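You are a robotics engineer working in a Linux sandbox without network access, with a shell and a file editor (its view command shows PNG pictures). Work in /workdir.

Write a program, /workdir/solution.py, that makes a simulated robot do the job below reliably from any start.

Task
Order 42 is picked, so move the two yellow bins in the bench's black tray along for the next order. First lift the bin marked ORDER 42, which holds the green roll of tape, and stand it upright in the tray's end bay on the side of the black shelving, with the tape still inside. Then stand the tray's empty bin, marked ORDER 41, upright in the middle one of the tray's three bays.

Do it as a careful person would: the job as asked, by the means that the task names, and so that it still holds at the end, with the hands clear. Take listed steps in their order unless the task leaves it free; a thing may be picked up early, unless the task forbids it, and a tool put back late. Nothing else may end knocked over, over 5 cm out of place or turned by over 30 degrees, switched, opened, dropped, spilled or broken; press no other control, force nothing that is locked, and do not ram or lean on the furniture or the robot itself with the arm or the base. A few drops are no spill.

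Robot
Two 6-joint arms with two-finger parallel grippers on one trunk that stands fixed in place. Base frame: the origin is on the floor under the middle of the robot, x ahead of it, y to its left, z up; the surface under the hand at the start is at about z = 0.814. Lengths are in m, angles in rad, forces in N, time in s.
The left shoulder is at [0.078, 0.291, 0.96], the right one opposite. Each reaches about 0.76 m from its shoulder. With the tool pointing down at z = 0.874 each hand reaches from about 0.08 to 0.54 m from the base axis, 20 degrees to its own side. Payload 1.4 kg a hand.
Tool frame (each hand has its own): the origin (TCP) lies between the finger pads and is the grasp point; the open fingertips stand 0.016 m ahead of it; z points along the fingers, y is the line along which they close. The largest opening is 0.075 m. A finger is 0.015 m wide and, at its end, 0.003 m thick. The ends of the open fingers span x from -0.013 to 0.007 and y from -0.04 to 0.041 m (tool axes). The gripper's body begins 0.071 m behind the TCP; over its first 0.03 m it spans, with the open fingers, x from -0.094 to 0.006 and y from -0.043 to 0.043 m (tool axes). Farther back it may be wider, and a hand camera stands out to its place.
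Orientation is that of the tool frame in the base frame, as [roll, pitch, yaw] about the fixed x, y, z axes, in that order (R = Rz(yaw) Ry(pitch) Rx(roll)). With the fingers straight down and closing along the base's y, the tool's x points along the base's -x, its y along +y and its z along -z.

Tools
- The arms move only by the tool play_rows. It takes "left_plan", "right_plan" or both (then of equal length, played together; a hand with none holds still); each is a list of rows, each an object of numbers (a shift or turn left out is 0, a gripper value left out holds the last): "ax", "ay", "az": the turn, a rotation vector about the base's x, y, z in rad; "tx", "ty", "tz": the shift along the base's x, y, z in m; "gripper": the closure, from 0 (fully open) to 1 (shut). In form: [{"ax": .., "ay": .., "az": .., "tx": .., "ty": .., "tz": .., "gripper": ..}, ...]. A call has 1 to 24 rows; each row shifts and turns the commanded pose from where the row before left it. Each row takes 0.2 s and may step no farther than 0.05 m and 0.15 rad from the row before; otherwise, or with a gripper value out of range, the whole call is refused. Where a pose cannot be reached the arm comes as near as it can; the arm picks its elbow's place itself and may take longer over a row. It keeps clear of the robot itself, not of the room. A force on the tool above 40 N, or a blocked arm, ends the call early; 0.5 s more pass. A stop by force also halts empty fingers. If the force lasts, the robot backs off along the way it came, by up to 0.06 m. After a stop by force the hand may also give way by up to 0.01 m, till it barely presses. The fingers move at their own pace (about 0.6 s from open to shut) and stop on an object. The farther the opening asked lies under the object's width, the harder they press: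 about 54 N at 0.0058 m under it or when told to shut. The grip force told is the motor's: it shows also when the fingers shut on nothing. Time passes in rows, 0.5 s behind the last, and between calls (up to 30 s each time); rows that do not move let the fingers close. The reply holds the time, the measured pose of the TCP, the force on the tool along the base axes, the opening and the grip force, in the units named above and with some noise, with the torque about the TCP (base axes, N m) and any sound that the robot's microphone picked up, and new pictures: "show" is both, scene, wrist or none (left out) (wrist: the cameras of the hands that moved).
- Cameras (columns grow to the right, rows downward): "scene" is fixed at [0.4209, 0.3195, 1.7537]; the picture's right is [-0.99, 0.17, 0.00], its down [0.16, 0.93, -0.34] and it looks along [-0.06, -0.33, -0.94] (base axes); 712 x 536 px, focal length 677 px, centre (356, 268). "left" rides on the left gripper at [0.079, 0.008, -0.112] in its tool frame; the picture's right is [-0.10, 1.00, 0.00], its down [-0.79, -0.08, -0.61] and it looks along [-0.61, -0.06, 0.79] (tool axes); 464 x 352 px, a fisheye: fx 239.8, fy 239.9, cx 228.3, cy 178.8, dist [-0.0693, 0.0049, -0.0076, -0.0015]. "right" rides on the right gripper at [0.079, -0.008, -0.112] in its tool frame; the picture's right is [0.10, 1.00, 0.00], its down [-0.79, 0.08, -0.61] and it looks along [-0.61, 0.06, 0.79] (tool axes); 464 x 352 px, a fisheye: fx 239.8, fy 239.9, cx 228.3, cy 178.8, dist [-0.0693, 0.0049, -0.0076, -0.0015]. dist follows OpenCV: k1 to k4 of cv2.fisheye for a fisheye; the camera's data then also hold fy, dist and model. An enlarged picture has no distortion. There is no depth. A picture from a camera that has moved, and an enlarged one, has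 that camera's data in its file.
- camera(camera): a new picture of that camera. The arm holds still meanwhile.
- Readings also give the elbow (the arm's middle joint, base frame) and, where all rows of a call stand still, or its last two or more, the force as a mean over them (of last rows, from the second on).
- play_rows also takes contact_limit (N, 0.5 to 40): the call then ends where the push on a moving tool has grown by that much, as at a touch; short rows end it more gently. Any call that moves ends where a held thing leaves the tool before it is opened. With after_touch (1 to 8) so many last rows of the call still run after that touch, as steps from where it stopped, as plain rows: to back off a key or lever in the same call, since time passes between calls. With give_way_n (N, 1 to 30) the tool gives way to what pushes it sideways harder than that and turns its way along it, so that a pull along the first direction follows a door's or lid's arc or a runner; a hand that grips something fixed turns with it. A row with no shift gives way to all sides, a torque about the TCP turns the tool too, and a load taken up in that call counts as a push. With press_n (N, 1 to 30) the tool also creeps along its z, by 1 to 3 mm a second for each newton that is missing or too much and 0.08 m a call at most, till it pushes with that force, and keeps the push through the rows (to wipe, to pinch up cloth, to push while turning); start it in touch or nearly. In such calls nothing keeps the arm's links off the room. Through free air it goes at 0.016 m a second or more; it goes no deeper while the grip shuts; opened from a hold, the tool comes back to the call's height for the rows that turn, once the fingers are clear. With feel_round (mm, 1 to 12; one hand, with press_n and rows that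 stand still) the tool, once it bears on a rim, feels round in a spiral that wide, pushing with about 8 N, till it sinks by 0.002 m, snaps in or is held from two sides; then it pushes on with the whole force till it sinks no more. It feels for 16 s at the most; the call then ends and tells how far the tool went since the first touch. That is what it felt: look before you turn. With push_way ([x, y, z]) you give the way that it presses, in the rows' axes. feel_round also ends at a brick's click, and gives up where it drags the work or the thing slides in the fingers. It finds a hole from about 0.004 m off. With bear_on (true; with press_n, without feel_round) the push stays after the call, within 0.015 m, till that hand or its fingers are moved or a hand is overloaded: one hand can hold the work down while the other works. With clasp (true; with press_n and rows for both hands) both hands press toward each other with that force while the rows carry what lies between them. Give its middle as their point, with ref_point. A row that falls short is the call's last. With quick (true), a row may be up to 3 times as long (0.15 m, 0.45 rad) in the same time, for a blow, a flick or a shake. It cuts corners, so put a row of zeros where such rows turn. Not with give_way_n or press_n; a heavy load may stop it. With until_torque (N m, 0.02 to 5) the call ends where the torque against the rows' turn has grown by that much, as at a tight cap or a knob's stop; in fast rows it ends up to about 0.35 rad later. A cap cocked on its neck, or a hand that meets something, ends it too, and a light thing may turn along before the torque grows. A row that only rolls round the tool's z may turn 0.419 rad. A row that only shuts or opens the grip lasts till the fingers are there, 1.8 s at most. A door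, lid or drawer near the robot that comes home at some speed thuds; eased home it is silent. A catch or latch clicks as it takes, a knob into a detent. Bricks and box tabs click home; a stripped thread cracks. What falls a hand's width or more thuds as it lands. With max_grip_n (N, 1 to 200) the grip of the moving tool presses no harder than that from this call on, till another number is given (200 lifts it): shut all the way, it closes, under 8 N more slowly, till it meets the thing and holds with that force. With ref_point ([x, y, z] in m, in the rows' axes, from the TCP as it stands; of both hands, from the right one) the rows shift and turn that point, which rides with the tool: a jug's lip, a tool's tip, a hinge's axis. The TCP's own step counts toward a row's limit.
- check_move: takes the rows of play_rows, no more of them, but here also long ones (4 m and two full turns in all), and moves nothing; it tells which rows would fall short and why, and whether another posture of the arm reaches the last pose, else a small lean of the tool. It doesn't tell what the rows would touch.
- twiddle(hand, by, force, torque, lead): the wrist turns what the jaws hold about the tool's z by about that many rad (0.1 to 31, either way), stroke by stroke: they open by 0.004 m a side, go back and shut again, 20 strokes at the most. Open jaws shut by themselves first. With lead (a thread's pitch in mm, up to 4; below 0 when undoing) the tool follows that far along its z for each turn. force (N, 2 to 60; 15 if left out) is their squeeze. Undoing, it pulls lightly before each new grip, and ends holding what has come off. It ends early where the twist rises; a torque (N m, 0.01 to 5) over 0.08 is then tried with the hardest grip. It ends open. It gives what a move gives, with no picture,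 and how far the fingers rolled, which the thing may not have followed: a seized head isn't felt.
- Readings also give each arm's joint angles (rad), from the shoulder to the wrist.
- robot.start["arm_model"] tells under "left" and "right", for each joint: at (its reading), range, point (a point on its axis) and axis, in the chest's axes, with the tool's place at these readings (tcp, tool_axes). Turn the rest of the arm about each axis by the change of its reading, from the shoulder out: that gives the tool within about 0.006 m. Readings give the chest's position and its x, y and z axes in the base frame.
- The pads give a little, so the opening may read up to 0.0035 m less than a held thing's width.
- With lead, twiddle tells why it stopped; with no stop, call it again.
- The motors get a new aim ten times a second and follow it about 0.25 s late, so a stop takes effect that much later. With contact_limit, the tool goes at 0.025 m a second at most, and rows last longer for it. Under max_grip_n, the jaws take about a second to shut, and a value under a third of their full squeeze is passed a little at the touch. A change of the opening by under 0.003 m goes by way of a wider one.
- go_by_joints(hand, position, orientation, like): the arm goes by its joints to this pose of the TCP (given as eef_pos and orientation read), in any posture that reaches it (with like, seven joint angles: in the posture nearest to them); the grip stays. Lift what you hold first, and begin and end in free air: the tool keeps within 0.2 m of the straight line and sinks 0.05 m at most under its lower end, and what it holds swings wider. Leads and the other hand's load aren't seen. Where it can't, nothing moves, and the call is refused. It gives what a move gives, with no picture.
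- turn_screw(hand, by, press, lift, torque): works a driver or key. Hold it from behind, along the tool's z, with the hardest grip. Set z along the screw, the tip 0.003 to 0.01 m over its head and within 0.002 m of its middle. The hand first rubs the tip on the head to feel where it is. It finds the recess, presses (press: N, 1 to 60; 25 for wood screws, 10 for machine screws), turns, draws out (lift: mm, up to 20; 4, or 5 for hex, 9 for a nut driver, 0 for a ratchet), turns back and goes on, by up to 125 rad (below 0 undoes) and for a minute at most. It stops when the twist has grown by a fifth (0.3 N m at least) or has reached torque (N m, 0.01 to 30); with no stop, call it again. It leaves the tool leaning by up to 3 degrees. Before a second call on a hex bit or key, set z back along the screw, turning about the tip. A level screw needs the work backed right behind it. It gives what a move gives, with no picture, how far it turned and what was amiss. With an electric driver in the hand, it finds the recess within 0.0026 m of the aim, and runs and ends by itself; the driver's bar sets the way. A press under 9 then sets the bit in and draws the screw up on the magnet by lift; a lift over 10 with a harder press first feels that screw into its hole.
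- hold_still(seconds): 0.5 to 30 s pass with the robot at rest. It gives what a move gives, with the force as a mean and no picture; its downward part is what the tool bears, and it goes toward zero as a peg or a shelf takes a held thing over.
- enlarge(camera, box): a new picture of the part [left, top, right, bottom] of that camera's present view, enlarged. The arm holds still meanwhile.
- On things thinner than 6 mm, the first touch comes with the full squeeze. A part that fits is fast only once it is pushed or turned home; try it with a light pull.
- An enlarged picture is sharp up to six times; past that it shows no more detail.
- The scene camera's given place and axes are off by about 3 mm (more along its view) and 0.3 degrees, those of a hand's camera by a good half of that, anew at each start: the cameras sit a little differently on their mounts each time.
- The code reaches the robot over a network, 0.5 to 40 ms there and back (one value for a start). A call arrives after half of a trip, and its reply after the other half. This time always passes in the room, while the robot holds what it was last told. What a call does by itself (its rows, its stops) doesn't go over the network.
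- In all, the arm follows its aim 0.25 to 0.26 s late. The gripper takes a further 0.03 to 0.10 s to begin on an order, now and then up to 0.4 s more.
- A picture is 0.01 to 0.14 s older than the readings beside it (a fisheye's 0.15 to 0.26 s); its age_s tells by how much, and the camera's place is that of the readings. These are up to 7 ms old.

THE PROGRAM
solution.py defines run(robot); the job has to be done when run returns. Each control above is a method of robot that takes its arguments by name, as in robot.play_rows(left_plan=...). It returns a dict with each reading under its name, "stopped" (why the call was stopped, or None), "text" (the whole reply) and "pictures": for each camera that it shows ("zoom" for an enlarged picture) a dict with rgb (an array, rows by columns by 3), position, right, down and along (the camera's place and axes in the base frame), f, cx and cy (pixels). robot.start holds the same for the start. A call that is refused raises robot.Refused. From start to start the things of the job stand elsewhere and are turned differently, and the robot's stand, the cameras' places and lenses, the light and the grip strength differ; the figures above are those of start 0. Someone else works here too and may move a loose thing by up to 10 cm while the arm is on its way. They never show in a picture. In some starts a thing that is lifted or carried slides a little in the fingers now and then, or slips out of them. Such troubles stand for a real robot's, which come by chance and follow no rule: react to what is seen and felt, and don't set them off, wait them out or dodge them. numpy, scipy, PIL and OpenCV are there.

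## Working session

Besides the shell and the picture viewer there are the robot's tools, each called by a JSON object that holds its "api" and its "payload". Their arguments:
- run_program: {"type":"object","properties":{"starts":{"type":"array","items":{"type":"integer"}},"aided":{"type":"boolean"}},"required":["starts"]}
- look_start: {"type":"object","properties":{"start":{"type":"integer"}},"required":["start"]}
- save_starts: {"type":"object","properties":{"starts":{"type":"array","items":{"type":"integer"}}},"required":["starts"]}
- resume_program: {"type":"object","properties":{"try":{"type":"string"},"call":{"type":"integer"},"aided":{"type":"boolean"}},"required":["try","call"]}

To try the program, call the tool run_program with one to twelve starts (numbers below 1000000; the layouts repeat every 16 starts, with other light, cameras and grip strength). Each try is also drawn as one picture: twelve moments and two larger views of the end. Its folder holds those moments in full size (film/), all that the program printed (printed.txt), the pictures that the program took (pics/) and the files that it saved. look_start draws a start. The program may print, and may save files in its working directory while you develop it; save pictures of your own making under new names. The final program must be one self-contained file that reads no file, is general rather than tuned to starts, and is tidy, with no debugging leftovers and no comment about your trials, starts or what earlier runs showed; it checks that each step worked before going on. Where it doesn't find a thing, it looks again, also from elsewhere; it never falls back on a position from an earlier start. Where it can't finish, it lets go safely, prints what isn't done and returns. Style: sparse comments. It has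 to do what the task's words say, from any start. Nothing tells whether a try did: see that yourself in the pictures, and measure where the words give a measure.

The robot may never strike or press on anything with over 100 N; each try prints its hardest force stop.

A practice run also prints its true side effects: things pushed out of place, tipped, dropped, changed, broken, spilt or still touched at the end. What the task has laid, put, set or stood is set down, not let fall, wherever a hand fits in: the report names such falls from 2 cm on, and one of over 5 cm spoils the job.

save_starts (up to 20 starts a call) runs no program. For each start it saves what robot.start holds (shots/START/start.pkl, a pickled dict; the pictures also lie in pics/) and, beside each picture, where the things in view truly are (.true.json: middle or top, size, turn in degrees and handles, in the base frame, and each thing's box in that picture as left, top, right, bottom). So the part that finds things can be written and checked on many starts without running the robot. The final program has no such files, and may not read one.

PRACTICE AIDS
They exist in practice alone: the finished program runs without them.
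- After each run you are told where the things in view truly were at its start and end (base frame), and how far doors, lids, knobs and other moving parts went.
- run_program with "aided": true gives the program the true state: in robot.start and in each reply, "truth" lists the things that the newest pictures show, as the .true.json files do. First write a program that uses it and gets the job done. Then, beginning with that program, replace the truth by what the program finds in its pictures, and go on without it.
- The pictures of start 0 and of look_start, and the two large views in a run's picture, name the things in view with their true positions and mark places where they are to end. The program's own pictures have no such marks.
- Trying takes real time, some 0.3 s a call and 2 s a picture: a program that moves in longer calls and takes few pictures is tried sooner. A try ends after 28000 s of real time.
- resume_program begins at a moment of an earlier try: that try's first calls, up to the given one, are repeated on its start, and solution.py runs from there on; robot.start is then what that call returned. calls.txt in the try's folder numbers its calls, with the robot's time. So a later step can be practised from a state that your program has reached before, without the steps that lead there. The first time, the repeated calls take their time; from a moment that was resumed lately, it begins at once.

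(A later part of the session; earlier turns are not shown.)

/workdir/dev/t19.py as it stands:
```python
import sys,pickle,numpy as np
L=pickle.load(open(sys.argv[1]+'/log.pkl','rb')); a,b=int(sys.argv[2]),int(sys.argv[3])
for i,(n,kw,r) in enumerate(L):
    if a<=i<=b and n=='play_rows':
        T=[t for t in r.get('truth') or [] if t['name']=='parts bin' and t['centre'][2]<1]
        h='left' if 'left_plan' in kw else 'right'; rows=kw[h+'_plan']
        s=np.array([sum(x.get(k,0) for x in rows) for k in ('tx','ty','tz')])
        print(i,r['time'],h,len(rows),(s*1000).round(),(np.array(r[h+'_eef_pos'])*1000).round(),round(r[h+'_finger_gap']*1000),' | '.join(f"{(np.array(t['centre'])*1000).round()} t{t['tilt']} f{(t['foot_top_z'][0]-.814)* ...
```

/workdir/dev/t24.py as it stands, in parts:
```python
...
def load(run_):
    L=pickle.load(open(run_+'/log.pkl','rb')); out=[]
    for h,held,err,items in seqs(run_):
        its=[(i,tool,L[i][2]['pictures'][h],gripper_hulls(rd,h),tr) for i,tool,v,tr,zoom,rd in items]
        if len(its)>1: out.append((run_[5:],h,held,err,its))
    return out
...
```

View /workdir/m.png

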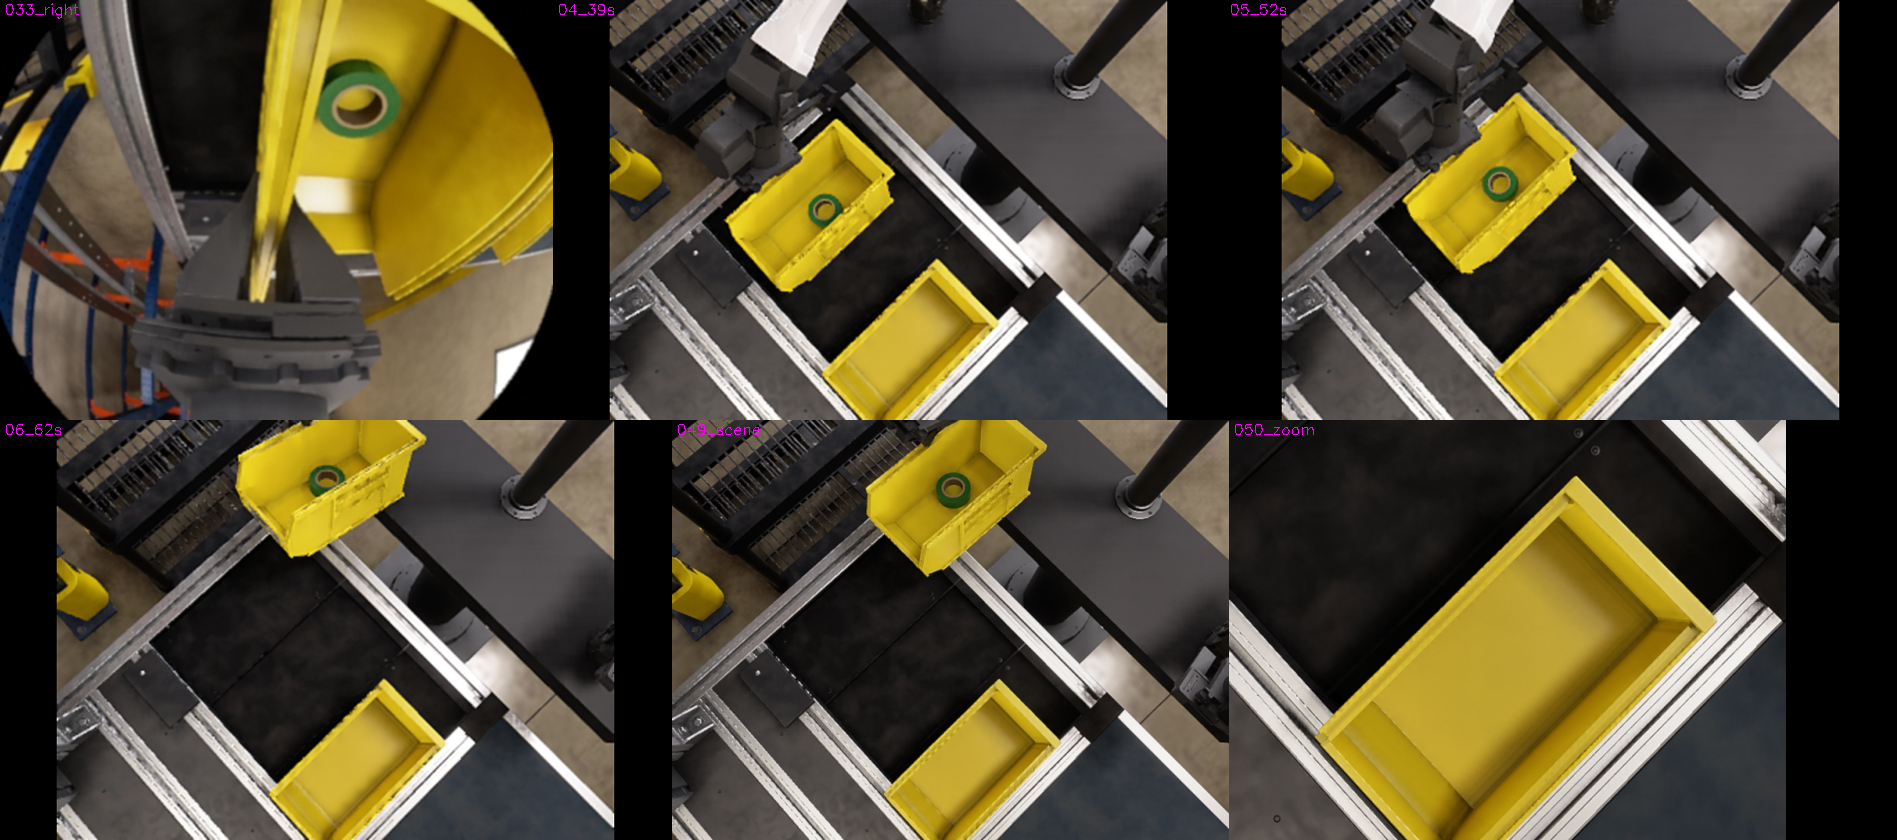

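```bash
cd /workdir; cat runs/024_start4104/printed.txt | cut -c1-220; grep -n "" runs/024_start4104/trace.txt | cut -c1-200 | tail -40; python3 - <<'E'
import pickle,numpy as np
L=pickle.load(open('runs/024_start4104/log.pkl','rb'))
for n,kw,r in L:
    if n in('camera','enlarge'):
        print(n,list(r.keys())); 
        if n=='enlarge':break
E
cat dev/harness.py
```

```text
DROP ORDER 42 leg 3 share 0.49 gap 2.3
track! #38 t=42 est [ 530 -110  914] y-0.5 t1.1 f34 TRUE d[  2 -11  26] y0 t10 f0 err[-1 4 1 | -2.6 -0.1 2.4] lag[-11 -2 -15 | -0.7 3.8 0.7] gap2.1
Looking again: ORDER 42 slipped out of the fingers.
DROP ORDER 41 leg 2 share 0.81 gap 2.6
track! #111 t=119 est [534 106 924] y0.2 t2.3 f42 TRUE d[ 3  8 32] y0 t5 f9 err[-2 6 -6 | 0.3 4.3 -1.8] lag[-6 -10 -17 | -0.6 2.2 -0.7] gap2.6
Looking again: ORDER 41 slipped out of the fingers.
sight! #124 t=136 est [527  76 890] y2.4 t9.8 f2 TRUE d[12 60 13] y-2 t0 f0 err[-0 11 -5 | 1.9 4.3 -1.6] lag[9 7 -31 | 1.7 1.1 1.4] gap74.8 0.00
take!  #124 t=136 est [527  76 890] y2.4 t9.8 f2 TRUE d[12 60 13] y-2 t0 f0 err[-0 11 -5 | 1.9 4.3 -1.6] lag[9 7 -31 | 1.7 1.1 1.4] gap74.8 0.00
Looking again: ORDER 41 is not where the hand expected it.
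Done: ORDER 42 stands in the end bay with its tape, and ORDER 41 in the middle bay.

2:survey #5 t=5 est [506 185 878] y0.1 t0.0 f0 TRUE d[-2  2  1] y0 t0 f0 in bay frame [-25 170 0 | 0.0 0.0 0.5] True 0.99 0.98 0.99 0.98
3:sight  #8 t=9 est [503  18 878] y0.4 t0.1 f0 TRUE d[-3  2  1] y1 t0 f0 err[-3 2 1 | -1.3 -0.8 2.1] lag[1 1 -2 | -0.2 0.2 -0.3] gap75.2  0.99 0.98
4:sight  #12 t=14 est [503  18 878] y0.4 t0.1 f0 TRUE d[-3  2  1] y1 t0 f0 err[-2 3 0 | -2.7 -0.4 2.3] lag[0 -2 -6 | 0.1 0.3 0.2] gap75.2  0.98 0.97
5:take   #17 t=19 est [503  18 878] y0.4 t0.1 f0 TRUE d[-3  1  0] y1 t0 f0 err[-2 3 0 | -2.7 -0.4 2.3] lag[1 -1 7 | 0.4 -0.9 0.3] gap10.2 grasp[-9 -65 105 | 0.4 -22.1 -0.1] 0.98 0.97
6:track  #22 t=23 est [518  16 909] y-0.3 t1.8 f29 TRUE d[-3  2  0] y0 t3 f28 err[-2 4 1 | -2.9 -0.2 2.4] lag[5 4 9 | 2.0 -1.7 -0.7] gap10.1 grasp[-9 -65 105 | 1.8 -22.2 -0.2] L0.85 0.97
7:track  #27 t=28 est [521 -25 910] y-0.5 t0.4 f32 TRUE d[-2  3  1] y0 t1 f30 err[-1 4 1 | -2.8 -0.1 2.4] lag[5 4 20 | 2.5 -3.0 0.2] gap10.1 grasp[-9 -65 105 | 2.2 -22.2 -0.5] L0.87 0.99
8:track  #30 t=31 est [522 -67 911] y-0.3 t0.1 f34 TRUE d[-3  3  1] y0 t0 f31 err[-1 4 1 | -2.6 -0.1 2.4] lag[5 3 19 | 2.3 -3.1 0.1] gap10.1 grasp[-9 -64 104 | 2.5 -22.2 -0.6] L0.82 0.99
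9:DROP ORDER 42 leg 3 share 0.49 gap 2.3
10:track! #38 t=42 est [ 530 -110  914] y-0.5 t1.1 f34 TRUE d[  2 -11  26] y0 t10 f0 err[-1 4 1 | -2.6 -0.1 2.4] lag[-11 -2 -15 | -0.7 3.8 0.7] gap2.1
11:Looking again: ORDER 42 slipped out of the fingers.
12:survey #45 t=48 est [525 -98 889] y-0.4 t10.6 f-0 TRUE d[-3  2  1] y0 t10 f-1 in bay frame [-5 67 13 | 10.6 0.3 0.0] True 0.99 0.98 0.99 0.99
13:survey #45 t=48 est [506 185 878] y0.1 t0.0 f0 TRUE d[-2  2  1] y0 t0 f0 in bay frame [-25 170 0 | 0.0 0.0 0.5] True 0.99 0.98 0.99 0.99
14:sight  #48 t=52 est [525 -98 889] y-0.4 t10.6 f-0 TRUE d[-3  2  1] y0 t10 f-1 err[-1 1 1 | -1.4 -0.6 2.0] lag[0 1 -1 | 0.2 0.5 -0.1] gap74.6  0.99 0.99
15:sight  #52 t=58 est [525 -98 889] y-0.4 t10.6 f-0 TRUE d[-3  2  1] y0 t10 f-1 err[-2 3 -0 | -0.7 -0.7 2.4] lag[-0 -0 -4 | 0.3 0.5 -0.3] gap74.6  0.97 0.99
16:take   #55 t=61 est [525 -98 889] y-0.4 t10.6 f-0 TRUE d[-3  2  1] y0 t10 f0 err[-2 3 -0 | -0.7 -0.7 2.4] lag[-2 -2 -4 | -0.6 0.6 -0.2] gap10.6 grasp[-8 -63 102 | 1.1 -22.3 -0.2] 0.97 0.99
17:track  #61 t=66 est [526 -89 900] y-0.7 t2.9 f18 TRUE d[-3  3  1] y0 t4 f15 err[-1 3 1 | -1.4 -0.6 2.7] lag[6 6 18 | 2.4 -3.1 -0.0] gap10.2 grasp[-8 -63 104 | 2.6 -22.3 -0.1] L0.76 0.98
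18:track  #65 t=70 est [527 -84 911] y-0.4 t0.5 f33 TRUE d[-3  2  2] y0 t1 f29 err[-1 4 1 | -1.6 -0.5 2.9] lag[6 2 17 | 2.2 -2.7 -0.2] gap10.2 grasp[-7 -63 104 | 3.1 -22.4 -0.0] L0.77 0.98
19:track  #68 t=72 est [ 529 -119  910] y-0.9 t0.5 f31 TRUE d[-3  2  2] y0 t1 f30 err[-1 4 1 | -1.5 -0.5 3.0] lag[5 2 17 | 2.0 -3.2 0.3] gap10.2 grasp[-7 -63 103 | 3.5 -22.3 -0.0] L0.79 0.98
20:track  #71 t=74 est [ 530 -152  909] y-0.5 t0.2 f31 TRUE d[-3  3  2] y0 t1 f28 err[-0 4 1 | -1.4 -0.4 3.1] lag[5 1 18 | 2.1 -3.1 0.4] gap10.2 grasp[-6 -63 102 | 3.8 -22.3 -0.1] L0.79 0.98
21:set_down#74 t=79 est [ 530 -152  879] y-0.0 t0.5 f-0 TRUE d[-4  3  1] y0 t0 f0 err[-0 4 1 | -1.4 -0.4 3.1] lag[4 1 -1 | 0.2 -0.5 -0.1] gap10.2 F[-5.6, -1.1, -0.7]
22:survey #81 t=86 est [ 530 -154  878] y-0.0 t0.0 f0 TRUE d[-4  2  1] y0 t0 f0 in bay frame [1 -0 0 | 0.0 0.0 0.4] True 0.99 0.98 0.99 0.99
23:survey #81 t=86 est [506 185 878] y0.1 t0.0 f0 TRUE d[-2  2  1] y0 t0 f0 in bay frame [-25 170 0 | 0.0 0.0 0.5] True 0.99 0.98 0.99 0.99
24:sight  #84 t=89 est [506 185 878] y0.1 t0.0 f0 TRUE d[-2  2  1] y0 t0 f0 err[-2 6 -6 | -0.2 4.3 -1.8] lag[2 0 -1 | -0.1 0.3 0.2] gap75.1  0.94 0.99
25:sight  #88 t=95 est [506 185 878] y0.1 t0.0 f0 TRUE d[-2  2  1] y0 t0 f0 err[-2 4 -7 | -0.3 4.3 -1.8] lag[-0 2 -7 | 0.2 0.6 0.3] gap75.1  1.00 1.00
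26:take   #93 t=100 est [506 185 878] y0.1 t0.0 f0 TRUE d[-2  2  0] y0 t0 f0 err[-2 4 -7 | -0.3 4.3 -1.8] lag[1 3 -0 | 0.9 0.1 0.0] gap10.3 grasp[-9 65 102 | -0.8 -21.9 0.4] 1.00 1.00
27:track  #98 t=104 est [520 190 904] y-0.5 t3.1 f23 TRUE d[-2  3  0] y0 t4 f21 err[-2 4 -7 | -0.0 4.3 -1.8] lag[5 -2 7 | -1.3 -2.1 0.3] gap10.2 grasp[-10 64 102 | -3.2 -22.0 0.7] L0.88 0.99
28:track  #102 t=108 est [519 185 908] y-0.1 t0.3 f30 TRUE d[-2  2  1] y0 t1 f28 err[-2 4 -7 | 0.2 4.4 -1.9] lag[5 -2 15 | -1.5 -2.8 -0.2] gap10.2 grasp[-10 64 102 | -3.3 -22.0 0.6] L0.91 0.99
29:track  #106 t=112 est [522 145 911] y-0.4 t0.3 f33 TRUE d[-1 -1  2] y0 t1 f30 err[-2 6 -6 | 0.3 4.3 -1.8] lag[7 -4 7 | -1.1 -1.5 0.3] gap10.2 grasp[-11 64 102 | -3.3 -22.1 0.7] L0.89 0.97
30:DROP ORDER 41 leg 2 share 0.81 gap 2.6
31:track! #111 t=119 est [534 106 924] y0.2 t2.3 f42 TRUE d[ 3  8 32] y0 t5 f9 err[-2 6 -6 | 0.3 4.3 -1.8] lag[-6 -10 -17 | -0.6 2.2 -0.7] gap2.6
32:Looking again: ORDER 41 slipped out of the fingers.
33:survey #118 t=126 est [ 530 -154  878] y-0.0 t0.0 f0 TRUE d[-4  2  1] y0 t0 f0 in bay frame [1 -0 0 | 0.0 0.0 0.4] True 0.98 0.99 0.99 0.99
34:survey #118 t=126 est [527  76 890] y2.4 t9.8 f2 TRUE d[-2  3  2] y3 t9 f-1 in bay frame [-5 71 13 | 9.8 0.0 2.8] True 0.98 0.99 0.99 0.99
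35:sight  #121 t=131 est [527  76 890] y2.4 t9.8 f2 TRUE d[-2  3  2] y3 t9 f-1 err[-0 11 -5 | 1.9 4.3 -1.6] lag[-8 4 -3 | 1.6 2.1 0.1] gap74.8  0.99 0.98
36:sight! #124 t=136 est [527  76 890] y2.4 t9.8 f2 TRUE d[12 60 13] y-2 t0 f0 err[-0 11 -5 | 1.9 4.3 -1.6] lag[9 7 -31 | 1.7 1.1 1.4] gap74.8 0.00
37:take!  #124 t=136 est [527  76 890] y2.4 t9.8 f2 TRUE d[12 60 13] y-2 t0 f0 err[-0 11 -5 | 1.9 4.3 -1.6] lag[9 7 -31 | 1.7 1.1 1.4] gap74.8 0.00
38:Looking again: ORDER 41 is not where the hand expected it.
39:survey #131 t=145 est [ 530 -154  878] y-0.1 t0.0 f0 TRUE d[-4  2  1] y0 t0 f0 in bay frame [1 -1 0 | 0.0 0.0 0.4] True 0.96 0.95 0.97 0.95
40:survey #131 t=145 est [513  25 878] y-2.5 t0.0 f0 TRUE d[-2  2  1] y-2 t0 f0 in bay frame [-18 10 0 | 0.0 0.0 -2.1] True 0.96 0.95 0.97 0.95
41:Done: ORDER 42 stands in the end bay with its tape, and ORDER 41 in the middle bay.
camera ['stopped', 'text', 'taken', 'truth', 'pictures']
enlarge ['stopped', 'text', '1.95 times; it has an f, cx and cy of its own', 'truth', 'pictures']


# ===== practice harness =====
import pickle, time as _time
np.set_printoptions(suppress=True, linewidth=200)
_LOG = []
def _f6(d): return '[' + ' '.join(f'{v*1000:.0f}' for v in d[:3]) + ' | ' + ' '.join(f'{np.degrees(v):.1f}' for v in d[3:]) + ']'
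class _Rec:
    def __init__(s, robot):
        s._r = robot; s.start = robot.start; s.Refused = robot.Refused; s.n = 0; s.truth = []
        _LOG.append(('start', {}, robot.start))
    def __getattr__(s, name):
        def call(**kw):
            r = getattr(s._r, name)(**kw); s.n += 1
            _LOG.append((name, kw, r))
            t = [t for t in r.get('truth') or [] if t['name'] == 'parts bin' and t['centre'][2] < 1.0]
            if t: s.truth = t
            if name == 'play_rows':
                extra = [l for l in r['text'].split('\n') if not l.startswith(('time', 'left_', 'right_', 'chest', 'left joints', 'right joints'))]
                if r['stopped'] or extra: print(f'   !! call {s.n} t={r["time"]}', r['stopped'], extra)
            return r
        return call
def _yaw(p): return np.degrees(np.arctan2(p[1, 0], p[0, 0]))
def _state(cell, p, arm, tag):
    rob = cell.robot; c = place(p, (0, 0, 0.0635)); fh = place(p, BIN_FOOT)[:, 2] - FLOOR
    s = f'{tag:7s}#{rob.n} t={cell.reading["time"]:.0f} est {(c*1000).round().astype(int)} y{_yaw(p):.1f} t{np.degrees(tilt_of(p)):.1f} f{fh.min()*1000:.0f}'
    if rob.truth:
        t = min(rob.truth, key=lambda t: np.linalg.norm(np.array(t['centre']) - c))
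        s += f' TRUE d{((c-t["centre"])*1000).round().astype(int)} y{t["yaw"]+90:.0f} t{t["tilt"]} f{(t["foot_top_z"][0]-FLOOR)*1000:.0f}'
    if arm: s += f' err{_f6(arm.error)} lag{_f6(arm.lag())} gap{arm.gap()*1000:.1f}'
    return s
_shares = []
_bf = best_fit
def best_fit(*a):
    r = _bf(*a); _shares.append(f'{r[1]:.2f}'); return r
_lf = Likeness.find
def _find(*a):
    r = _lf(*a); _shares.append(f'L{r[1]:.2f}'); return r
Likeness.find = _find
def _wrap(meth):
    f = getattr(Transfer, meth)
    def g(tr, *a):
        _shares.clear()
        now = lambda: tr.start if tr.held is None else tr.bin_pose()
        try: r = f(tr, *a)
        except Setback:
            print(_state(tr.cell, now(), tr.arm, meth + '!'), *_shares); raise
        x = ''
        if meth in ('track', 'take'):
            G = np.linalg.inv(tr.held); x = 'grasp' + _f6(np.r_[G[:3, 3], turn_between(hand_turn(0), G)])
        if meth == 'set_down':
            if tr.cell.robot.truth: tr.cell.look_closely(now())
            x = f'F{tr.cell.reading[tr.arm.hand+"_force"]}'
        print(_state(tr.cell, now(), tr.arm, meth), x, *_shares); return r
    setattr(Transfer, meth, g)
for _m in ('sight', 'take', 'track', 'set_down'): _wrap(_m)
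_sv = Bench.survey
def _survey(job):
    _shares.clear(); _sv(job)
    job.cell.robot.truth = [t for l in _LOG[-3:] for t in l[2].get('truth') or [] if t['name'] == 'parts bin' and t['centre'][2] < 1.0]
    for n in (FULL, EMPTY): print(_state(job.cell, job.bins[n], None, 'survey'), 'in bay frame', _f6(difference(job.bay(n), job.bins[n])), job.tape_seen, *_shares[3:])
Bench.survey = _survey
_run = run
def run(robot):
    import io, contextlib
    out = io.StringIO()
    try:
        with contextlib.redirect_stdout(out): _run(_Rec(robot))
    finally:
        pickle.dump(_LOG, open('log.pkl', 'wb')); open('trace.txt', 'w').write(out.getvalue())
        print('\n'.join(l[:170] for l in out.getvalue().split('\n') if not l.startswith(('sight ', 'take ', 'track ', 'set_down', 'survey'))))
```

```bash
cd /workdir; python3 dev/t19.py runs/024_start4104 108 131; python3 - <<'E'
import pickle,numpy as np
L=pickle.load(open('runs/024_start4104/log.pkl','rb'))
for i in range(118,126):
    n,kw,r=L[i]
    if n=='play_rows': print(i,r['stopped'],r['left_force'],r['left_orientation'],r['left_joint angles'],{k:v for k,v in kw.items() if 'plan' not in k})
E
ls runs/024_start4104/pics | tail -40 | grep png
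```

```text
108 115.7 left 2 [0. 0. 0.] [518. 167. 957.] 22 [ 534. -156.  877.] t0 f0 | [529. 110. 891.] t4 f9
109 117.0 left 4 [ 0.  0. 12.] [522. 166. 973.] 22 [ 534. -156.  877.] t0 f0 | [529. 109. 891.] t3 f11
110 118.1 left 2 [0. 0. 0.] [522. 166. 976.] 3 [ 534. -156.  877.] t0 f0 | [529. 104. 892.] t1 f13
111 119.4 left 4 [ -5.  -8. -22.] [524. 165. 969.] 3 [ 534. -156.  877.] t0 f0 | [531.  98. 892.] t5 f9
112 120.6 left 2 [0. 0. 0.] [524. 162. 969.] 44 [ 534. -156.  877.] t0 f0 | [532.  79. 893.] t3 f12
113 122.3 left 6 [-13.   7.  55.] [ 504.  161. 1001.] 45 [ 534. -156.  877.] t0 f0 | [529.  73. 888.] t9 f-1
114 123.4 left 2 [0. 0. 0.] [ 505.  161. 1001.] 75 [ 534. -156.  877.] t0 f0 | [529.  73. 888.] t9 f-1
115 126.5 left 13 [-285.  118.   32.] [ 220.  278. 1043.] 75 [ 534. -156.  877.] t0 f0 | [529.  73. 888.] t9 f-1
119 131.0 left 12 [ 229. -161.   -6.] [ 457.  115. 1038.] 75 [ 534. -156.  877.] t0 f0 | [529.  73. 888.] t9 f-1
122 133.2 left 7 [ 38.  -3. -44.] [484. 113. 997.] 75 [ 534. -156.  877.] t0 f0 | [504.  18. 877.] t0 f0
123 136.3 left 8 [ 30.   9. -53.] [508. 118. 969.] 75 [ 534. -156.  877.] t0 f0 | [515.  16. 877.] t0 f0
125 138.3 left 2 [0. 0. 0.] [513. 121. 944.] 45 [ 534. -156.  877.] t0 f0 | [515.  23. 877.] t0 f0
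126 140.4 left 8 [-41.  -5.  82.] [ 476.  120. 1009.] 45 [ 534. -156.  877.] t0 f0 | [515.  23. 877.] t0 f0
127 141.6 left 2 [0. 0. 0.] [ 476.  119. 1012.] 74 [ 534. -156.  877.] t0 f0 | [515.  23. 877.] t0 f0
128 144.7 left 13 [-255.  159.   21.] [ 222.  278. 1041.] 74 [ 534. -156.  877.] t0 f0 | [515.  23. 877.] t0 f0
119 None [0.9, 1.5, -0.8] [2.983, 0.407, 3.122] [0.515, 0.635, 0.0, 0.749, 1.47, 1.901, 0.48] {}
122 None [-0.1, -0.3, 1.6] [2.972, 0.428, -3.138] [0.497, 0.682, 0.0, 0.848, 1.311, 1.922, 0.483] {}
123 None [-0.6, -1.1, 11.0] [3.014, 0.466, -3.138] [0.456, 0.672, 0.0, 0.986, 1.115, 1.887, 0.431] {'contact_limit': 18}
125 None [2.0, -2.4, 2.8] [2.991, 0.447, -3.137] [0.45, 0.714, 0.0, 1.016, 1.072, 1.899, 0.433] {}
096_left.png
097_zoom.png
101_left.png
102_zoom.png
108_left.png
113_left.png
114_zoom.png
117_left.png
118_zoom.png
122_left.png
123_zoom.png
135_scene.png
136_zoom.png
137_zoom.png
139_left.png
140_zoom.png
144_left.png
150_scene.png
151_zoom.png
152_zoom.png
```

```bash
cd /workdir; cat runs/024_start4102/trace.txt | cut -c1-230; grep -l "out of reach" runs/0{19,20,21,22,23,24}_*/printed.txt runs/0{19,20,21,22,23,24}_*/trace.txt 2>/dev/null
```

```text
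survey #5 t=4 est [527  68 877] y0.6 t0.0 f-0 TRUE d[1 2 0] y1 t0 f0 in bay frame [43 171 -0 | -0.0 0.0 0.8] True 1.00 0.99 1.00 1.00
survey #5 t=4 est [529 233 877] y0.5 t0.0 f-0 TRUE d[2 0 0] y0 t0 f0 in bay frame [44 168 -0 | 0.0 0.0 0.6] True 1.00 0.99 1.00 1.00
sight  #8 t=9 est [527  68 877] y0.6 t0.0 f-0 TRUE d[1 2 0] y1 t0 f0 err[-2 1 -1 | -1.9 1.0 2.1] lag[1 -0 -2 | -0.3 -0.1 -0.2] gap74.9  0.95 0.97
   !! call 10 t=12.0 None ["right hand out of reach, approached as far as the arm can: row 1 (row 1: the arm can't take that pose from this posture; short by 0.006 m and 0.0 rad)"]
take!  #10 t=12 est [527  68 877] y0.6 t0.0 f-0 TRUE d[1 2 0] y1 t0 f0 err[-2 1 -1 | -1.9 1.0 2.1] lag[3 0 -4 | -0.2 1.1 -0.2] gap74.9 0.95 0.97
Looking again: the hand did not get down to the wall of ORDER 42.
survey #17 t=19 est [527  68 877] y0.6 t0.0 f-1 TRUE d[1 2 0] y1 t0 f0 in bay frame [43 171 -0 | -0.0 0.0 0.8] True 1.00 0.99 1.00 1.00
survey #17 t=19 est [529 234 877] y0.5 t0.0 f-0 TRUE d[2 1 0] y0 t0 f0 in bay frame [44 168 -0 | 0.0 0.0 0.6] True 1.00 0.99 1.00 1.00
sight  #20 t=24 est [527  68 877] y0.6 t0.0 f-1 TRUE d[1 2 0] y1 t0 f0 err[-2 2 -2 | -1.9 1.0 2.2] lag[2 4 -3 | -0.7 0.4 -0.1] gap75.2  0.95 0.97
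   !! call 21 t=25.8 None ['right hand out of reach, approached as far as the arm can: row 6 (row 6: joint 4 at its end (1 is at the shoulder); short by 0.004 m and 0.0 rad)']
sight  #24 t=29 est [527  68 877] y0.6 t0.0 f-1 TRUE d[1 2 0] y1 t0 f0 err[-3 1 -2 | -0.7 0.7 2.6] lag[0 2 -4 | -0.7 0.5 0.4] gap75.2  0.95 0.94
take   #29 t=34 est [527  68 877] y0.6 t0.0 f-1 TRUE d[ 1  5 -1] y1 t0 f0 err[-3 1 -2 | -0.7 0.7 2.6] lag[1 4 -3 | -1.4 0.0 -0.0] gap10.7 grasp[-19 -65 108 | 0.7 -22.7 -0.2] 0.95 0.94
track  #35 t=40 est [505  62 896] y-0.2 t3.0 f14 TRUE d[ 1  4 -2] y0 t3 f15 err[-2 -1 -4 | -1.0 0.9 2.6] lag[5 12 23 | 2.7 -3.2 0.1] gap10.5 grasp[-19 -64 109 | 2.3 -22.7 -0.6] L0.87 1.00
track  #38 t=42 est [505  68 910] y0.2 t0.5 f31 TRUE d[ 1  2 -3] y0 t1 f34 err[-2 -1 -6 | -1.2 0.9 2.7] lag[6 10 21 | 2.7 -3.0 -0.3] gap10.5 grasp[-19 -64 108 | 2.6 -22.7 -0.7] L0.87 0.99
track  #41 t=45 est [498  27 911] y-0.3 t0.4 f33 TRUE d[ 2  1 -4] y0 t0 f37 err[-2 -1 -6 | -1.2 0.9 2.7] lag[7 10 20 | 2.4 -3.2 -0.2] gap10.5 grasp[-18 -64 108 | 2.6 -22.7 -0.7] L0.87 0.99
track  #44 t=47 est [495 -16 911] y-0.4 t0.2 f34 TRUE d[ 1  1 -5] y0 t1 f37 err[-2 0 -6 | -1.1 0.9 2.8] lag[7 9 19 | 2.1 -3.4 0.2] gap10.5 grasp[-18 -64 107 | 2.9 -22.7 -0.8] L0.84 0.99
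track  #47 t=50 est [489 -60 911] y-0.0 t0.3 f33 TRUE d[ 1  1 -6] y0 t1 f37 err[-1 1 -6 | -0.8 0.8 2.8] lag[7 9 18 | 1.8 -3.2 0.1] gap10.5 grasp[-18 -64 107 | 3.2 -22.7 -0.8] L0.82 1.00
DROP ORDER 42 leg 4 share 0.51 gap 0.1
track! #53 t=58 est [ 484 -105  909] y-0.3 t0.2 f31 TRUE d[ -2 -25  23] y-4 t7 f-1 err[-1 1 -6 | -0.8 0.8 2.8] lag[1 3 5 | -0.6 -0.7 0.1] gap0.1
Looking again: ORDER 42 slipped out of the fingers.
survey #60 t=64 est [487 -77 885] y-3.7 t7.2 f-2 TRUE d[ 1  3 -1] y-4 t7 f-1 in bay frame [3 34 8 | 7.1 0.7 -3.6] True 1.00 0.98 1.00 0.96
survey #60 t=64 est [529 233 877] y0.5 t0.0 f-0 TRUE d[2 0 0] y0 t0 f0 in bay frame [44 168 -0 | 0.0 0.0 0.6] True 1.00 0.98 1.00 0.96
sight  #63 t=68 est [487 -77 885] y-3.7 t7.2 f-2 TRUE d[ 1  3 -1] y-4 t7 f-1 err[-1 1 2 | -0.5 1.1 2.5] lag[2 8 -0 | -0.1 -0.0 0.0] gap75.1  0.92 0.96
sight  #67 t=75 est [487 -77 885] y-3.7 t7.2 f-2 TRUE d[ 1  3 -1] y-4 t7 f-1 err[-2 3 1 | -0.4 1.1 3.0] lag[0 3 -5 | -0.5 0.2 -0.4] gap75.1  0.97 0.95
take   #70 t=78 est [487 -77 885] y-3.7 t7.2 f-2 TRUE d[ 1  3 -1] y-4 t6 f0 err[-2 3 1 | -0.4 1.1 3.0] lag[-1 1 -4 | -1.2 0.3 -0.1] gap10.4 grasp[-9 -63 101 | 0.6 -22.2 -0.4] 0.97 0.95
track  #76 t=84 est [486 -74 902] y-0.4 t2.6 f21 TRUE d[ 0  3 -2] y0 t4 f22 err[-2 2 -1 | -1.2 1.1 2.8] lag[7 12 13 | 1.8 -2.7 0.4] gap10.1 grasp[-9 -62 103 | 1.9 -22.3 -0.5] L0.84 0.98
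track  #80 t=87 est [485 -67 909] y0.0 t0.7 f31 TRUE d[ 2  2 -4] y0 t1 f32 err[-2 3 -2 | -1.5 1.0 2.9] lag[6 8 16 | 1.7 -2.8 -0.1] gap10.1 grasp[-9 -62 102 | 2.5 -22.4 -0.7] L0.82 0.99
track  #83 t=90 est [ 484 -103  909] y-0.5 t0.1 f31 TRUE d[ 2  1 -4] y-1 t0 f35 err[-2 3 -3 | -1.2 0.9 2.8] lag[7 8 16 | 1.9 -3.0 0.2] gap10.1 grasp[-9 -62 101 | 2.6 -22.4 -0.7] L0.83 0.99
set_down#87 t=95 est [ 489 -101  872] y-0.2 t1.0 f-7 TRUE d[ 1  3 -6] y0 t0 f0 err[-2 3 -3 | -1.2 0.9 2.8] lag[1 6 -1 | -0.2 0.2 -0.1] gap10.1 F[-6.1, -1.5, -1.6]
survey #94 t=103 est [ 490 -101  877] y-0.4 t0.0 f-0 TRUE d[2 3 0] y0 t0 f0 in bay frame [6 2 -0 | 0.0 0.0 -0.3] True 1.00 0.99 1.00 0.98
survey #94 t=103 est [529 233 877] y0.5 t0.0 f-0 TRUE d[2 0 0] y0 t0 f0 in bay frame [44 168 -0 | 0.0 0.0 0.6] True 1.00 0.99 1.00 0.98
sight! #96 t=106 est [529 233 877] y0.5 t0.0 f-0 TRUE d[31 -9  0] y0 t0 f0 err[0 0 0 | 0.0 0.0 0.0] lag[2 0 0 | -0.2 0.1 -0.2] gap75.1 0.96
take!  #96 t=106 est [529 233 877] y0.5 t0.0 f-0 TRUE d[31 -9  0] y0 t0 f0 err[0 0 0 | 0.0 0.0 0.0] lag[2 0 0 | -0.2 0.1 -0.2] gap75.1 0.96
Looking again: ORDER 41 is not where the hand expected it.
survey #102 t=112 est [ 490 -101  877] y-0.4 t0.0 f-0 TRUE d[2 3 0] y0 t0 f0 in bay frame [6 2 -0 | 0.0 0.0 -0.3] True 1.00 0.99 1.00 1.00
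survey #102 t=112 est [500 243 877] y-0.3 t0.0 f-0 TRUE d[2 1 0] y0 t0 f0 in bay frame [15 178 -0 | 0.0 0.0 -0.2] True 1.00 0.99 1.00 1.00
sight  #105 t=115 est [500 243 877] y-0.3 t0.0 f-0 TRUE d[2 1 0] y0 t0 f0 err[1 -0 2 | 1.0 -0.5 -2.3] lag[3 3 -1 | -0.3 0.1 -0.1] gap75.1  0.93 1.00
sight  #109 t=120 est [500 243 877] y-0.3 t0.0 f-0 TRUE d[2 1 0] y0 t0 f0 err[2 0 2 | 1.0 -0.3 -2.4] lag[0 -0 -5 | -0.2 0.6 0.4] gap75.1  0.93 0.99
take   #114 t=127 est [500 243 877] y-0.3 t0.0 f-0 TRUE d[ 2  1 -2] y0 t1 f0 err[2 0 2 | 1.0 -0.3 -2.4] lag[-1 2 -0 | 1.2 0.0 -0.0] gap9.5 grasp[-10 62 100 | -0.9 -21.8 0.3] 0.93 0.99
track  #119 t=131 est [492 247 906] y-0.1 t2.1 f25 TRUE d[ 2  1 -3] y0 t3 f27 err[2 -0 1 | 1.6 -0.3 -2.5] lag[7 -3 14 | -1.1 -3.1 0.1] gap9.5 grasp[-10 62 101 | -1.5 -21.9 0.3] L0.93 1.00
DROP ORDER 41 leg 1 share 0.15 gap 11.8
track! #128 t=141 est [491 212 881] y-0.3 t5.4 f-3 TRUE d[ 2  1 -3] y0 t6 f0 err[2 1 0 | 2.3 -0.4 -2.3] lag[-2 -26 3 | -6.3 0.0 0.3] gap11.7 L0.76 1.00
set_down#130 t=144 est [492 214 878] y-0.1 t9.9 f-11 TRUE d[ 3  4 -7] y0 t7 f-1 err[2 1 0 | 2.3 -0.4 -2.3] lag[-2 -24 -4 | -4.5 0.7 0.0] gap11.5 F[0.7, 5.0, 3.0]
Looking again: ORDER 41 has slid to the fingertips.
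survey #137 t=150 est [ 490 -101  877] y-0.4 t0.0 f-0 TRUE d[2 3 0] y0 t0 f0 in bay frame [6 2 -0 | 0.0 0.0 -0.3] True 1.00 0.99 0.95 0.97
survey #137 t=150 est [489 219 877] y-0.1 t0.0 f-0 TRUE d[2 1 0] y0 t0 f0 in bay frame [5 154 -0 | 0.0 0.0 0.0] True 1.00 0.99 0.95 0.97
sight  #140 t=153 est [489 219 877] y-0.1 t0.0 f-0 TRUE d[2 1 0] y0 t0 f0 err[2 1 2 | 0.7 -0.6 -2.5] lag[5 1 1 | -0.3 -0.1 -0.2] gap75.1  0.92 0.95
sight  #144 t=159 est [489 219 877] y-0.1 t0.0 f-0 TRUE d[2 1 0] y0 t0 f0 err[3 -0 1 | 0.7 -0.5 -2.4] lag[-0 0 -5 | -0.2 0.6 0.4] gap75.1  0.99 0.91
take   #148 t=164 est [489 219 877] y-0.1 t0.0 f-0 TRUE d[ 2  1 -1] y0 t1 f0 err[3 -0 1 | 0.7 -0.5 -2.4] lag[-0 3 -0 | 0.6 0.1 -0.1] gap10.3 grasp[-10 64 100 | -0.6 -21.7 0.5] 0.99 0.91
track  #153 t=168 est [486 223 904] y-0.3 t2.6 f24 TRUE d[ 1  1 -3] y0 t3 f25 err[3 -0 -1 | 1.1 -0.4 -2.4] lag[7 -3 15 | -1.4 -2.8 0.0] gap10.0 grasp[-9 62 101 | -2.5 -21.7 0.7] L0.91 1.00
track  #156 t=170 est [487 219 908] y-0.2 t0.2 f30 TRUE d[ 2  1 -4] y0 t1 f33 err[4 -0 -2 | 1.4 -0.4 -2.5] lag[7 -3 15 | -1.4 -3.0 0.2] gap10.0 grasp[-8 63 101 | -2.5 -21.6 0.7] L0.93 0.99
track  #159 t=172 est [486 184 909] y0.1 t0.1 f31 TRUE d[ 2  0 -4] y0 t1 f35 err[4 1 -2 | 1.6 -0.4 -2.4] lag[8 -6 15 | -1.2 -2.8 0.1] gap10.0 grasp[-8 63 101 | -2.4 -21.6 0.6] L0.90 1.00
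track  #163 t=176 est [487 142 912] y-0.0 t0.4 f33 TRUE d[ 1  1 -5] y0 t1 f37 err[4 1 -2 | 1.6 -0.4 -2.4] lag[7 -5 6 | -1.3 -1.4 0.0] gap10.0 grasp[-8 62 100 | -2.6 -21.5 0.5] L0.90 0.99
track  #166 t=179 est [485 105 908] y-0.2 t0.1 f30 TRUE d[ 1  1 -5] y0 t0 f34 err[5 1 -2 | 1.5 -0.4 -2.4] lag[7 -6 8 | -1.4 -1.5 0.0] gap10.0 grasp[-7 63 100 | -2.6 -21.5 0.6] L0.90 1.00
track  #169 t=181 est [485  65 908] y-0.4 t0.2 f31 TRUE d[ 2  1 -5] y0 t1 f34 err[5 1 -2 | 1.5 -0.4 -2.5] lag[7 -6 8 | -1.5 -1.6 0.2] gap10.0 grasp[-8 62 101 | -2.6 -21.5 0.5] L0.89 0.98
set_down#173 t=186 est [490  63 875] y-0.2 t1.3 f-5 TRUE d[ 2  2 -5] y0 t2 f0 err[5 1 -2 | 1.5 -0.4 -2.5] lag[2 -3 -2 | -0.1 0.1 0.1] gap10.0 F[-5.1, 2.7, -1.1]
survey #180 t=194 est [ 490 -101  877] y-0.4 t0.0 f-0 TRUE d[2 3 0] y0 t0 f0 in bay frame [6 2 -0 | 0.0 0.0 -0.3] True 0.99 0.99 1.00 0.99
survey #180 t=194 est [490  64 877] y-0.2 t0.0 f-0 TRUE d[2 2 0] y0 t0 f0 in bay frame [5 -2 -0 | -0.0 0.0 -0.1] True 0.99 0.99 1.00 0.99
Done: ORDER 42 stands in the end bay with its tape, and ORDER 41 in the middle bay.
runs/019_start2405/printed.txt
runs/019_start2413/printed.txt
runs/023_start2413/printed.txt
runs/024_start4102/printed.txt
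runs/024_start4109/printed.txt
runs/019_start2405/trace.txt
runs/019_start2413/trace.txt
runs/023_start2413/trace.txt
runs/024_start4102/trace.txt
runs/024_start4109/trace.txt
```

```bash
cd /workdir; for r in runs/019_start2405 runs/019_start2413 runs/023_start2413 runs/024_start4109; do echo == $r; grep -B1 -A2 "out of reach" $r/trace.txt | cut -c1-250; done
```

```text
== runs/019_start2405
track  #77 t=74 est [536  -2 908] y-0.3 t0.3 f30 TRUE d[ 1 -7  2] y0 t0 f28 err[3 -7 -1 | 0.1 -1.7 -2.3] lag[6 -6 8 | -1.4 -1.7 0.5] gap11.4 grasp[-20 66 111 | -1.1 -23.3 -0.2] L0.85 1.00
   !! call 78 t=75.3 None ["left hand out of reach, approached as far as the arm can: row 4 (row 4: the arm can't take that pose from this posture; short by 0.007 m and 0.0 rad)"]
track  #80 t=75 est [532 -32 902] y-0.2 t1.4 f22 TRUE d[ 0 -7  3] y0 t2 f17 err[1 -6 -2 | 0.7 -1.1 -2.2] lag[6 -6 8 | -1.4 -1.7 0.5] gap11.4 grasp[-20 66 117 | -1.7 -24.1 -0.0] L0.81 1.00
track  #86 t=81 est [533 -46 909] y0.1 t0.3 f31 TRUE d[-1 -5  0] y0 t1 f30 err[3 -9 -1 | 0.8 -1.4 -2.0] lag[11 -10 12 | -2.0 -2.0 -0.0] gap11.4 grasp[-20 66 118 | -1.6 -24.0 -0.1] L0.78 1.00
== runs/019_start2413
sight  #8 t=9 est [570  66 878] y0.4 t0.0 f0 TRUE d[-3  0  1] y1 t0 f0 err[4 0 -5 | 1.5 0.5 -2.8] lag[2 2 -4 | -0.5 0.3 -0.2] gap75.0  0.97 1.00
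   !! call 9 t=11.4 None ["right hand out of reach, approached as far as the arm can: row 3 (row 3: the arm can't take that pose from this posture; short by 0.007 m and 0.017 rad)"]
sight  #12 t=15 est [570  66 878] y0.4 t0.0 f0 TRUE d[-3  0  1] y1 t0 f0 err[3 2 -5 | 1.9 0.7 -2.5] lag[2 1 -9 | -0.6 0.9 -0.1] gap75.0  0.98 1.00
take   #17 t=20 est [570  66 878] y0.4 t0.0 f0 TRUE d[-2  2  0] y1 t0 f0 err[3 2 -5 | 1.9 0.7 -2.5] lag[1 1 4 | 0.0 -0.1 -0.7] gap11.1 grasp[-29 -65 107 | 0.5 -30.4 -0.1] 0.98 1.00
--
track  #79 t=81 est [532 104 910] y0.2 t0.3 f32 TRUE d[ -1   3 -12] y0 t4 f39 err[-1 5 1 | 1.6 -0.2 -1.1] lag[3 -5 4 | -0.6 -0.7 0.3] gap9.7 grasp[-9 62 117 | 1.2 -13.7 -0.4] L0.68 0.68
   !! call 80 t=83.1 None ['left hand out of reach, approached as far as the arm can: row 3 (row 3: joint 4 at its end (1 is at the shoulder); short by 0.011 m and 0.0 rad)']
track  #82 t=83 est [529  86 909] y0.2 t0.3 f31 TRUE d[ -1   4 -11] y0 t4 f37 err[-1 5 1 | 1.6 -0.2 -1.1] lag[3 -5 4 | -0.6 -0.7 0.3] gap9.7 grasp[-8 62 117 | 1.2 -13.7 -0.4] L0.68 0.62
   !! call 83 t=85.3 None ['left hand out of reach, approached as far as the arm can: row 3 (row 3: joint 4 at its end (1 is at the shoulder); short by 0.01 m and 0.0 rad)']
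track  #85 t=85 est [526  74 905] y0.0 t0.2 f27 TRUE d[ -1   4 -11] y0 t5 f33 err[-1 5 1 | 1.6 -0.2 -1.1] lag[3 -5 4 | -0.6 -0.7 0.3] gap9.7 grasp[-8 62 117 | 1.1 -14.0 -0.4] L0.68 0.65
   !! call 86 t=87.2 None ['left hand out of reach, approached as far as the arm can: row 2 (row 2: joint 4 at its end (1 is at the shoulder); short by 0.007 m and 0.0 rad)']
track  #88 t=87 est [528  70 908] y0.1 t0.9 f28 TRUE d[  0   3 -12] y0 t4 f35 err[-1 5 1 | 1.6 -0.2 -1.1] lag[3 -5 4 | -0.6 -0.7 0.3] gap9.7 grasp[-8 62 117 | 1.2 -13.5 -0.4] L0.69 0.64
   !! call 89 t=89.2 None ['left hand out of reach, approached as far as the arm can: row 2 (row 2: joint 4 at its end (1 is at the shoulder); short by 0.005 m and 0.017 rad)']
track  #91 t=89 est [526  67 909] y0.2 t0.8 f29 TRUE d[ -1   3 -11] y0 t4 f35 err[-1 5 1 | 1.6 -0.2 -1.1] lag[3 -5 4 | -0.6 -0.7 0.3] gap9.7 grasp[-8 62 117 | 1.2 -13.8 -0.5] L0.69 0.67
set_down#94 t=93 est [521  68 873] y0.2 t1.1 f-7 TRUE d[ -2   4 -12] y0 t5 f-1 err[-1 5 1 | 1.6 -0.2 -1.1] lag[7 -5 -2 | -0.4 -0.7 0.3] gap9.6 F[-4.1, 2.5, -0.6]
== runs/023_start2413
sight  #8 t=9 est [570  66 878] y0.4 t0.0 f0 TRUE d[-3  0  1] y1 t0 f0 err[3 0 -5 | 1.5 0.5 -2.9] lag[1 1 -4 | -0.4 0.2 -0.3] gap75.0  0.96 1.00
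   !! call 9 t=11.4 None ["right hand out of reach, approached as far as the arm can: row 3 (row 3: the arm can't take that pose from this posture; short by 0.005 m and 0.017 rad)"]
sight  #12 t=15 est [570  66 878] y0.4 t0.0 f0 TRUE d[-3  0  1] y1 t0 f0 err[2 2 -5 | 1.9 0.7 -2.4] lag[3 3 -4 | 0.3 0.1 -0.2] gap75.0  0.96 1.00
take   #15 t=18 est [570  66 878] y0.4 t0.0 f0 TRUE d[-3 -1  0] y1 t0 f0 err[2 2 -5 | 1.9 0.7 -2.4] lag[-1 -0 -2 | -0.8 0.4 -0.6] gap10.7 grasp[-26 -62 100 | 1.1 -30.2 0.1] 0.96 1.00
== runs/024_start4109
sight  #12 t=15 est [574  65 877] y1.1 t0.0 f-0 TRUE d[ 1 -1  0] y1 t0 f0 err[-1 -5 -3 | 1.6 1.0 -2.1] lag[2 -0 -3 | 0.0 0.4 0.1] gap74.9  0.98 1.00
   !! call 15 t=19.1 None ["right hand out of reach, approached as far as the arm can: row 1 (row 1: the arm can't take that pose from this posture; short by 0.005 m and 0.0 rad)"]
take   #17 t=20 est [574  65 877] y1.1 t0.0 f-0 TRUE d[ 1  1 -4] y1 t3 f0 err[-1 -5 -3 | 1.6 1.0 -2.1] lag[5 1 -1 | -1.2 -0.3 -0.4] gap9.5 grasp[-33 -66 100 | 0.7 -29.4 -0.1] 0.98 1.00
track  #22 t=25 est [552  61 910] y0.1 t1.9 f30 TRUE d[ 1 -1 -1] y0 t4 f28 err[-1 -6 -2 | 0.7 0.8 -2.4] lag[10 11 20 | 2.6 -3.3 -0.4] gap9.5 grasp[-33 -66 100 | 0.8 -29.4 -0.3] L0.90 0.86
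--
survey #43 t=48 est [574 231 877] y0.7 t0.0 f-0 TRUE d[ 0 -2  0] y0 t0 f0 in bay frame [41 171 -0 | -0.0 -0.0 0.3] True 1.00 1.00 1.00 0.99
   !! call 44 t=52.7 None ['right hand out of reach, approached as far as the arm can: row 12 (row 12: joint 4 at its end (1 is at the shoulder); short by 0.015 m and 0.017 rad)']
sight  #46 t=53 est [537  -4 890] y-0.8 t10.7 f1 TRUE d[ 1 -2  1] y-1 t10 f-1 err[-0 -8 0 | 1.4 0.1 -2.6] lag[-0 4 4 | -0.2 0.5 -0.2] gap75.2  0.99 0.98
   !! call 47 t=54.6 None ['right hand out of reach, approached as far as the arm can: row 5 (row 5: joint 4 at its end (1 is at the shoulder); short by 0.011 m and 0.017 rad)']
sight  #50 t=59 est [537  -4 890] y-0.8 t10.7 f1 TRUE d[ 1 -2  1] y-1 t10 f-1 err[-1 -6 -1 | 1.3 0.1 -2.4] lag[-1 4 4 | 0.0 0.8 -0.3] gap75.2  0.93 1.00
take   #52 t=61 est [537  -4 890] y-0.8 t10.7 f1 TRUE d[ 1 -9  1] y0 t11 f-1 err[-1 -6 -1 | 1.3 0.1 -2.4] lag[-2 2 3 | -0.7 1.1 -0.2] gap10.2 grasp[-18 -61 102 | 0.2 -26.6 -0.1] 0.93 1.00
```

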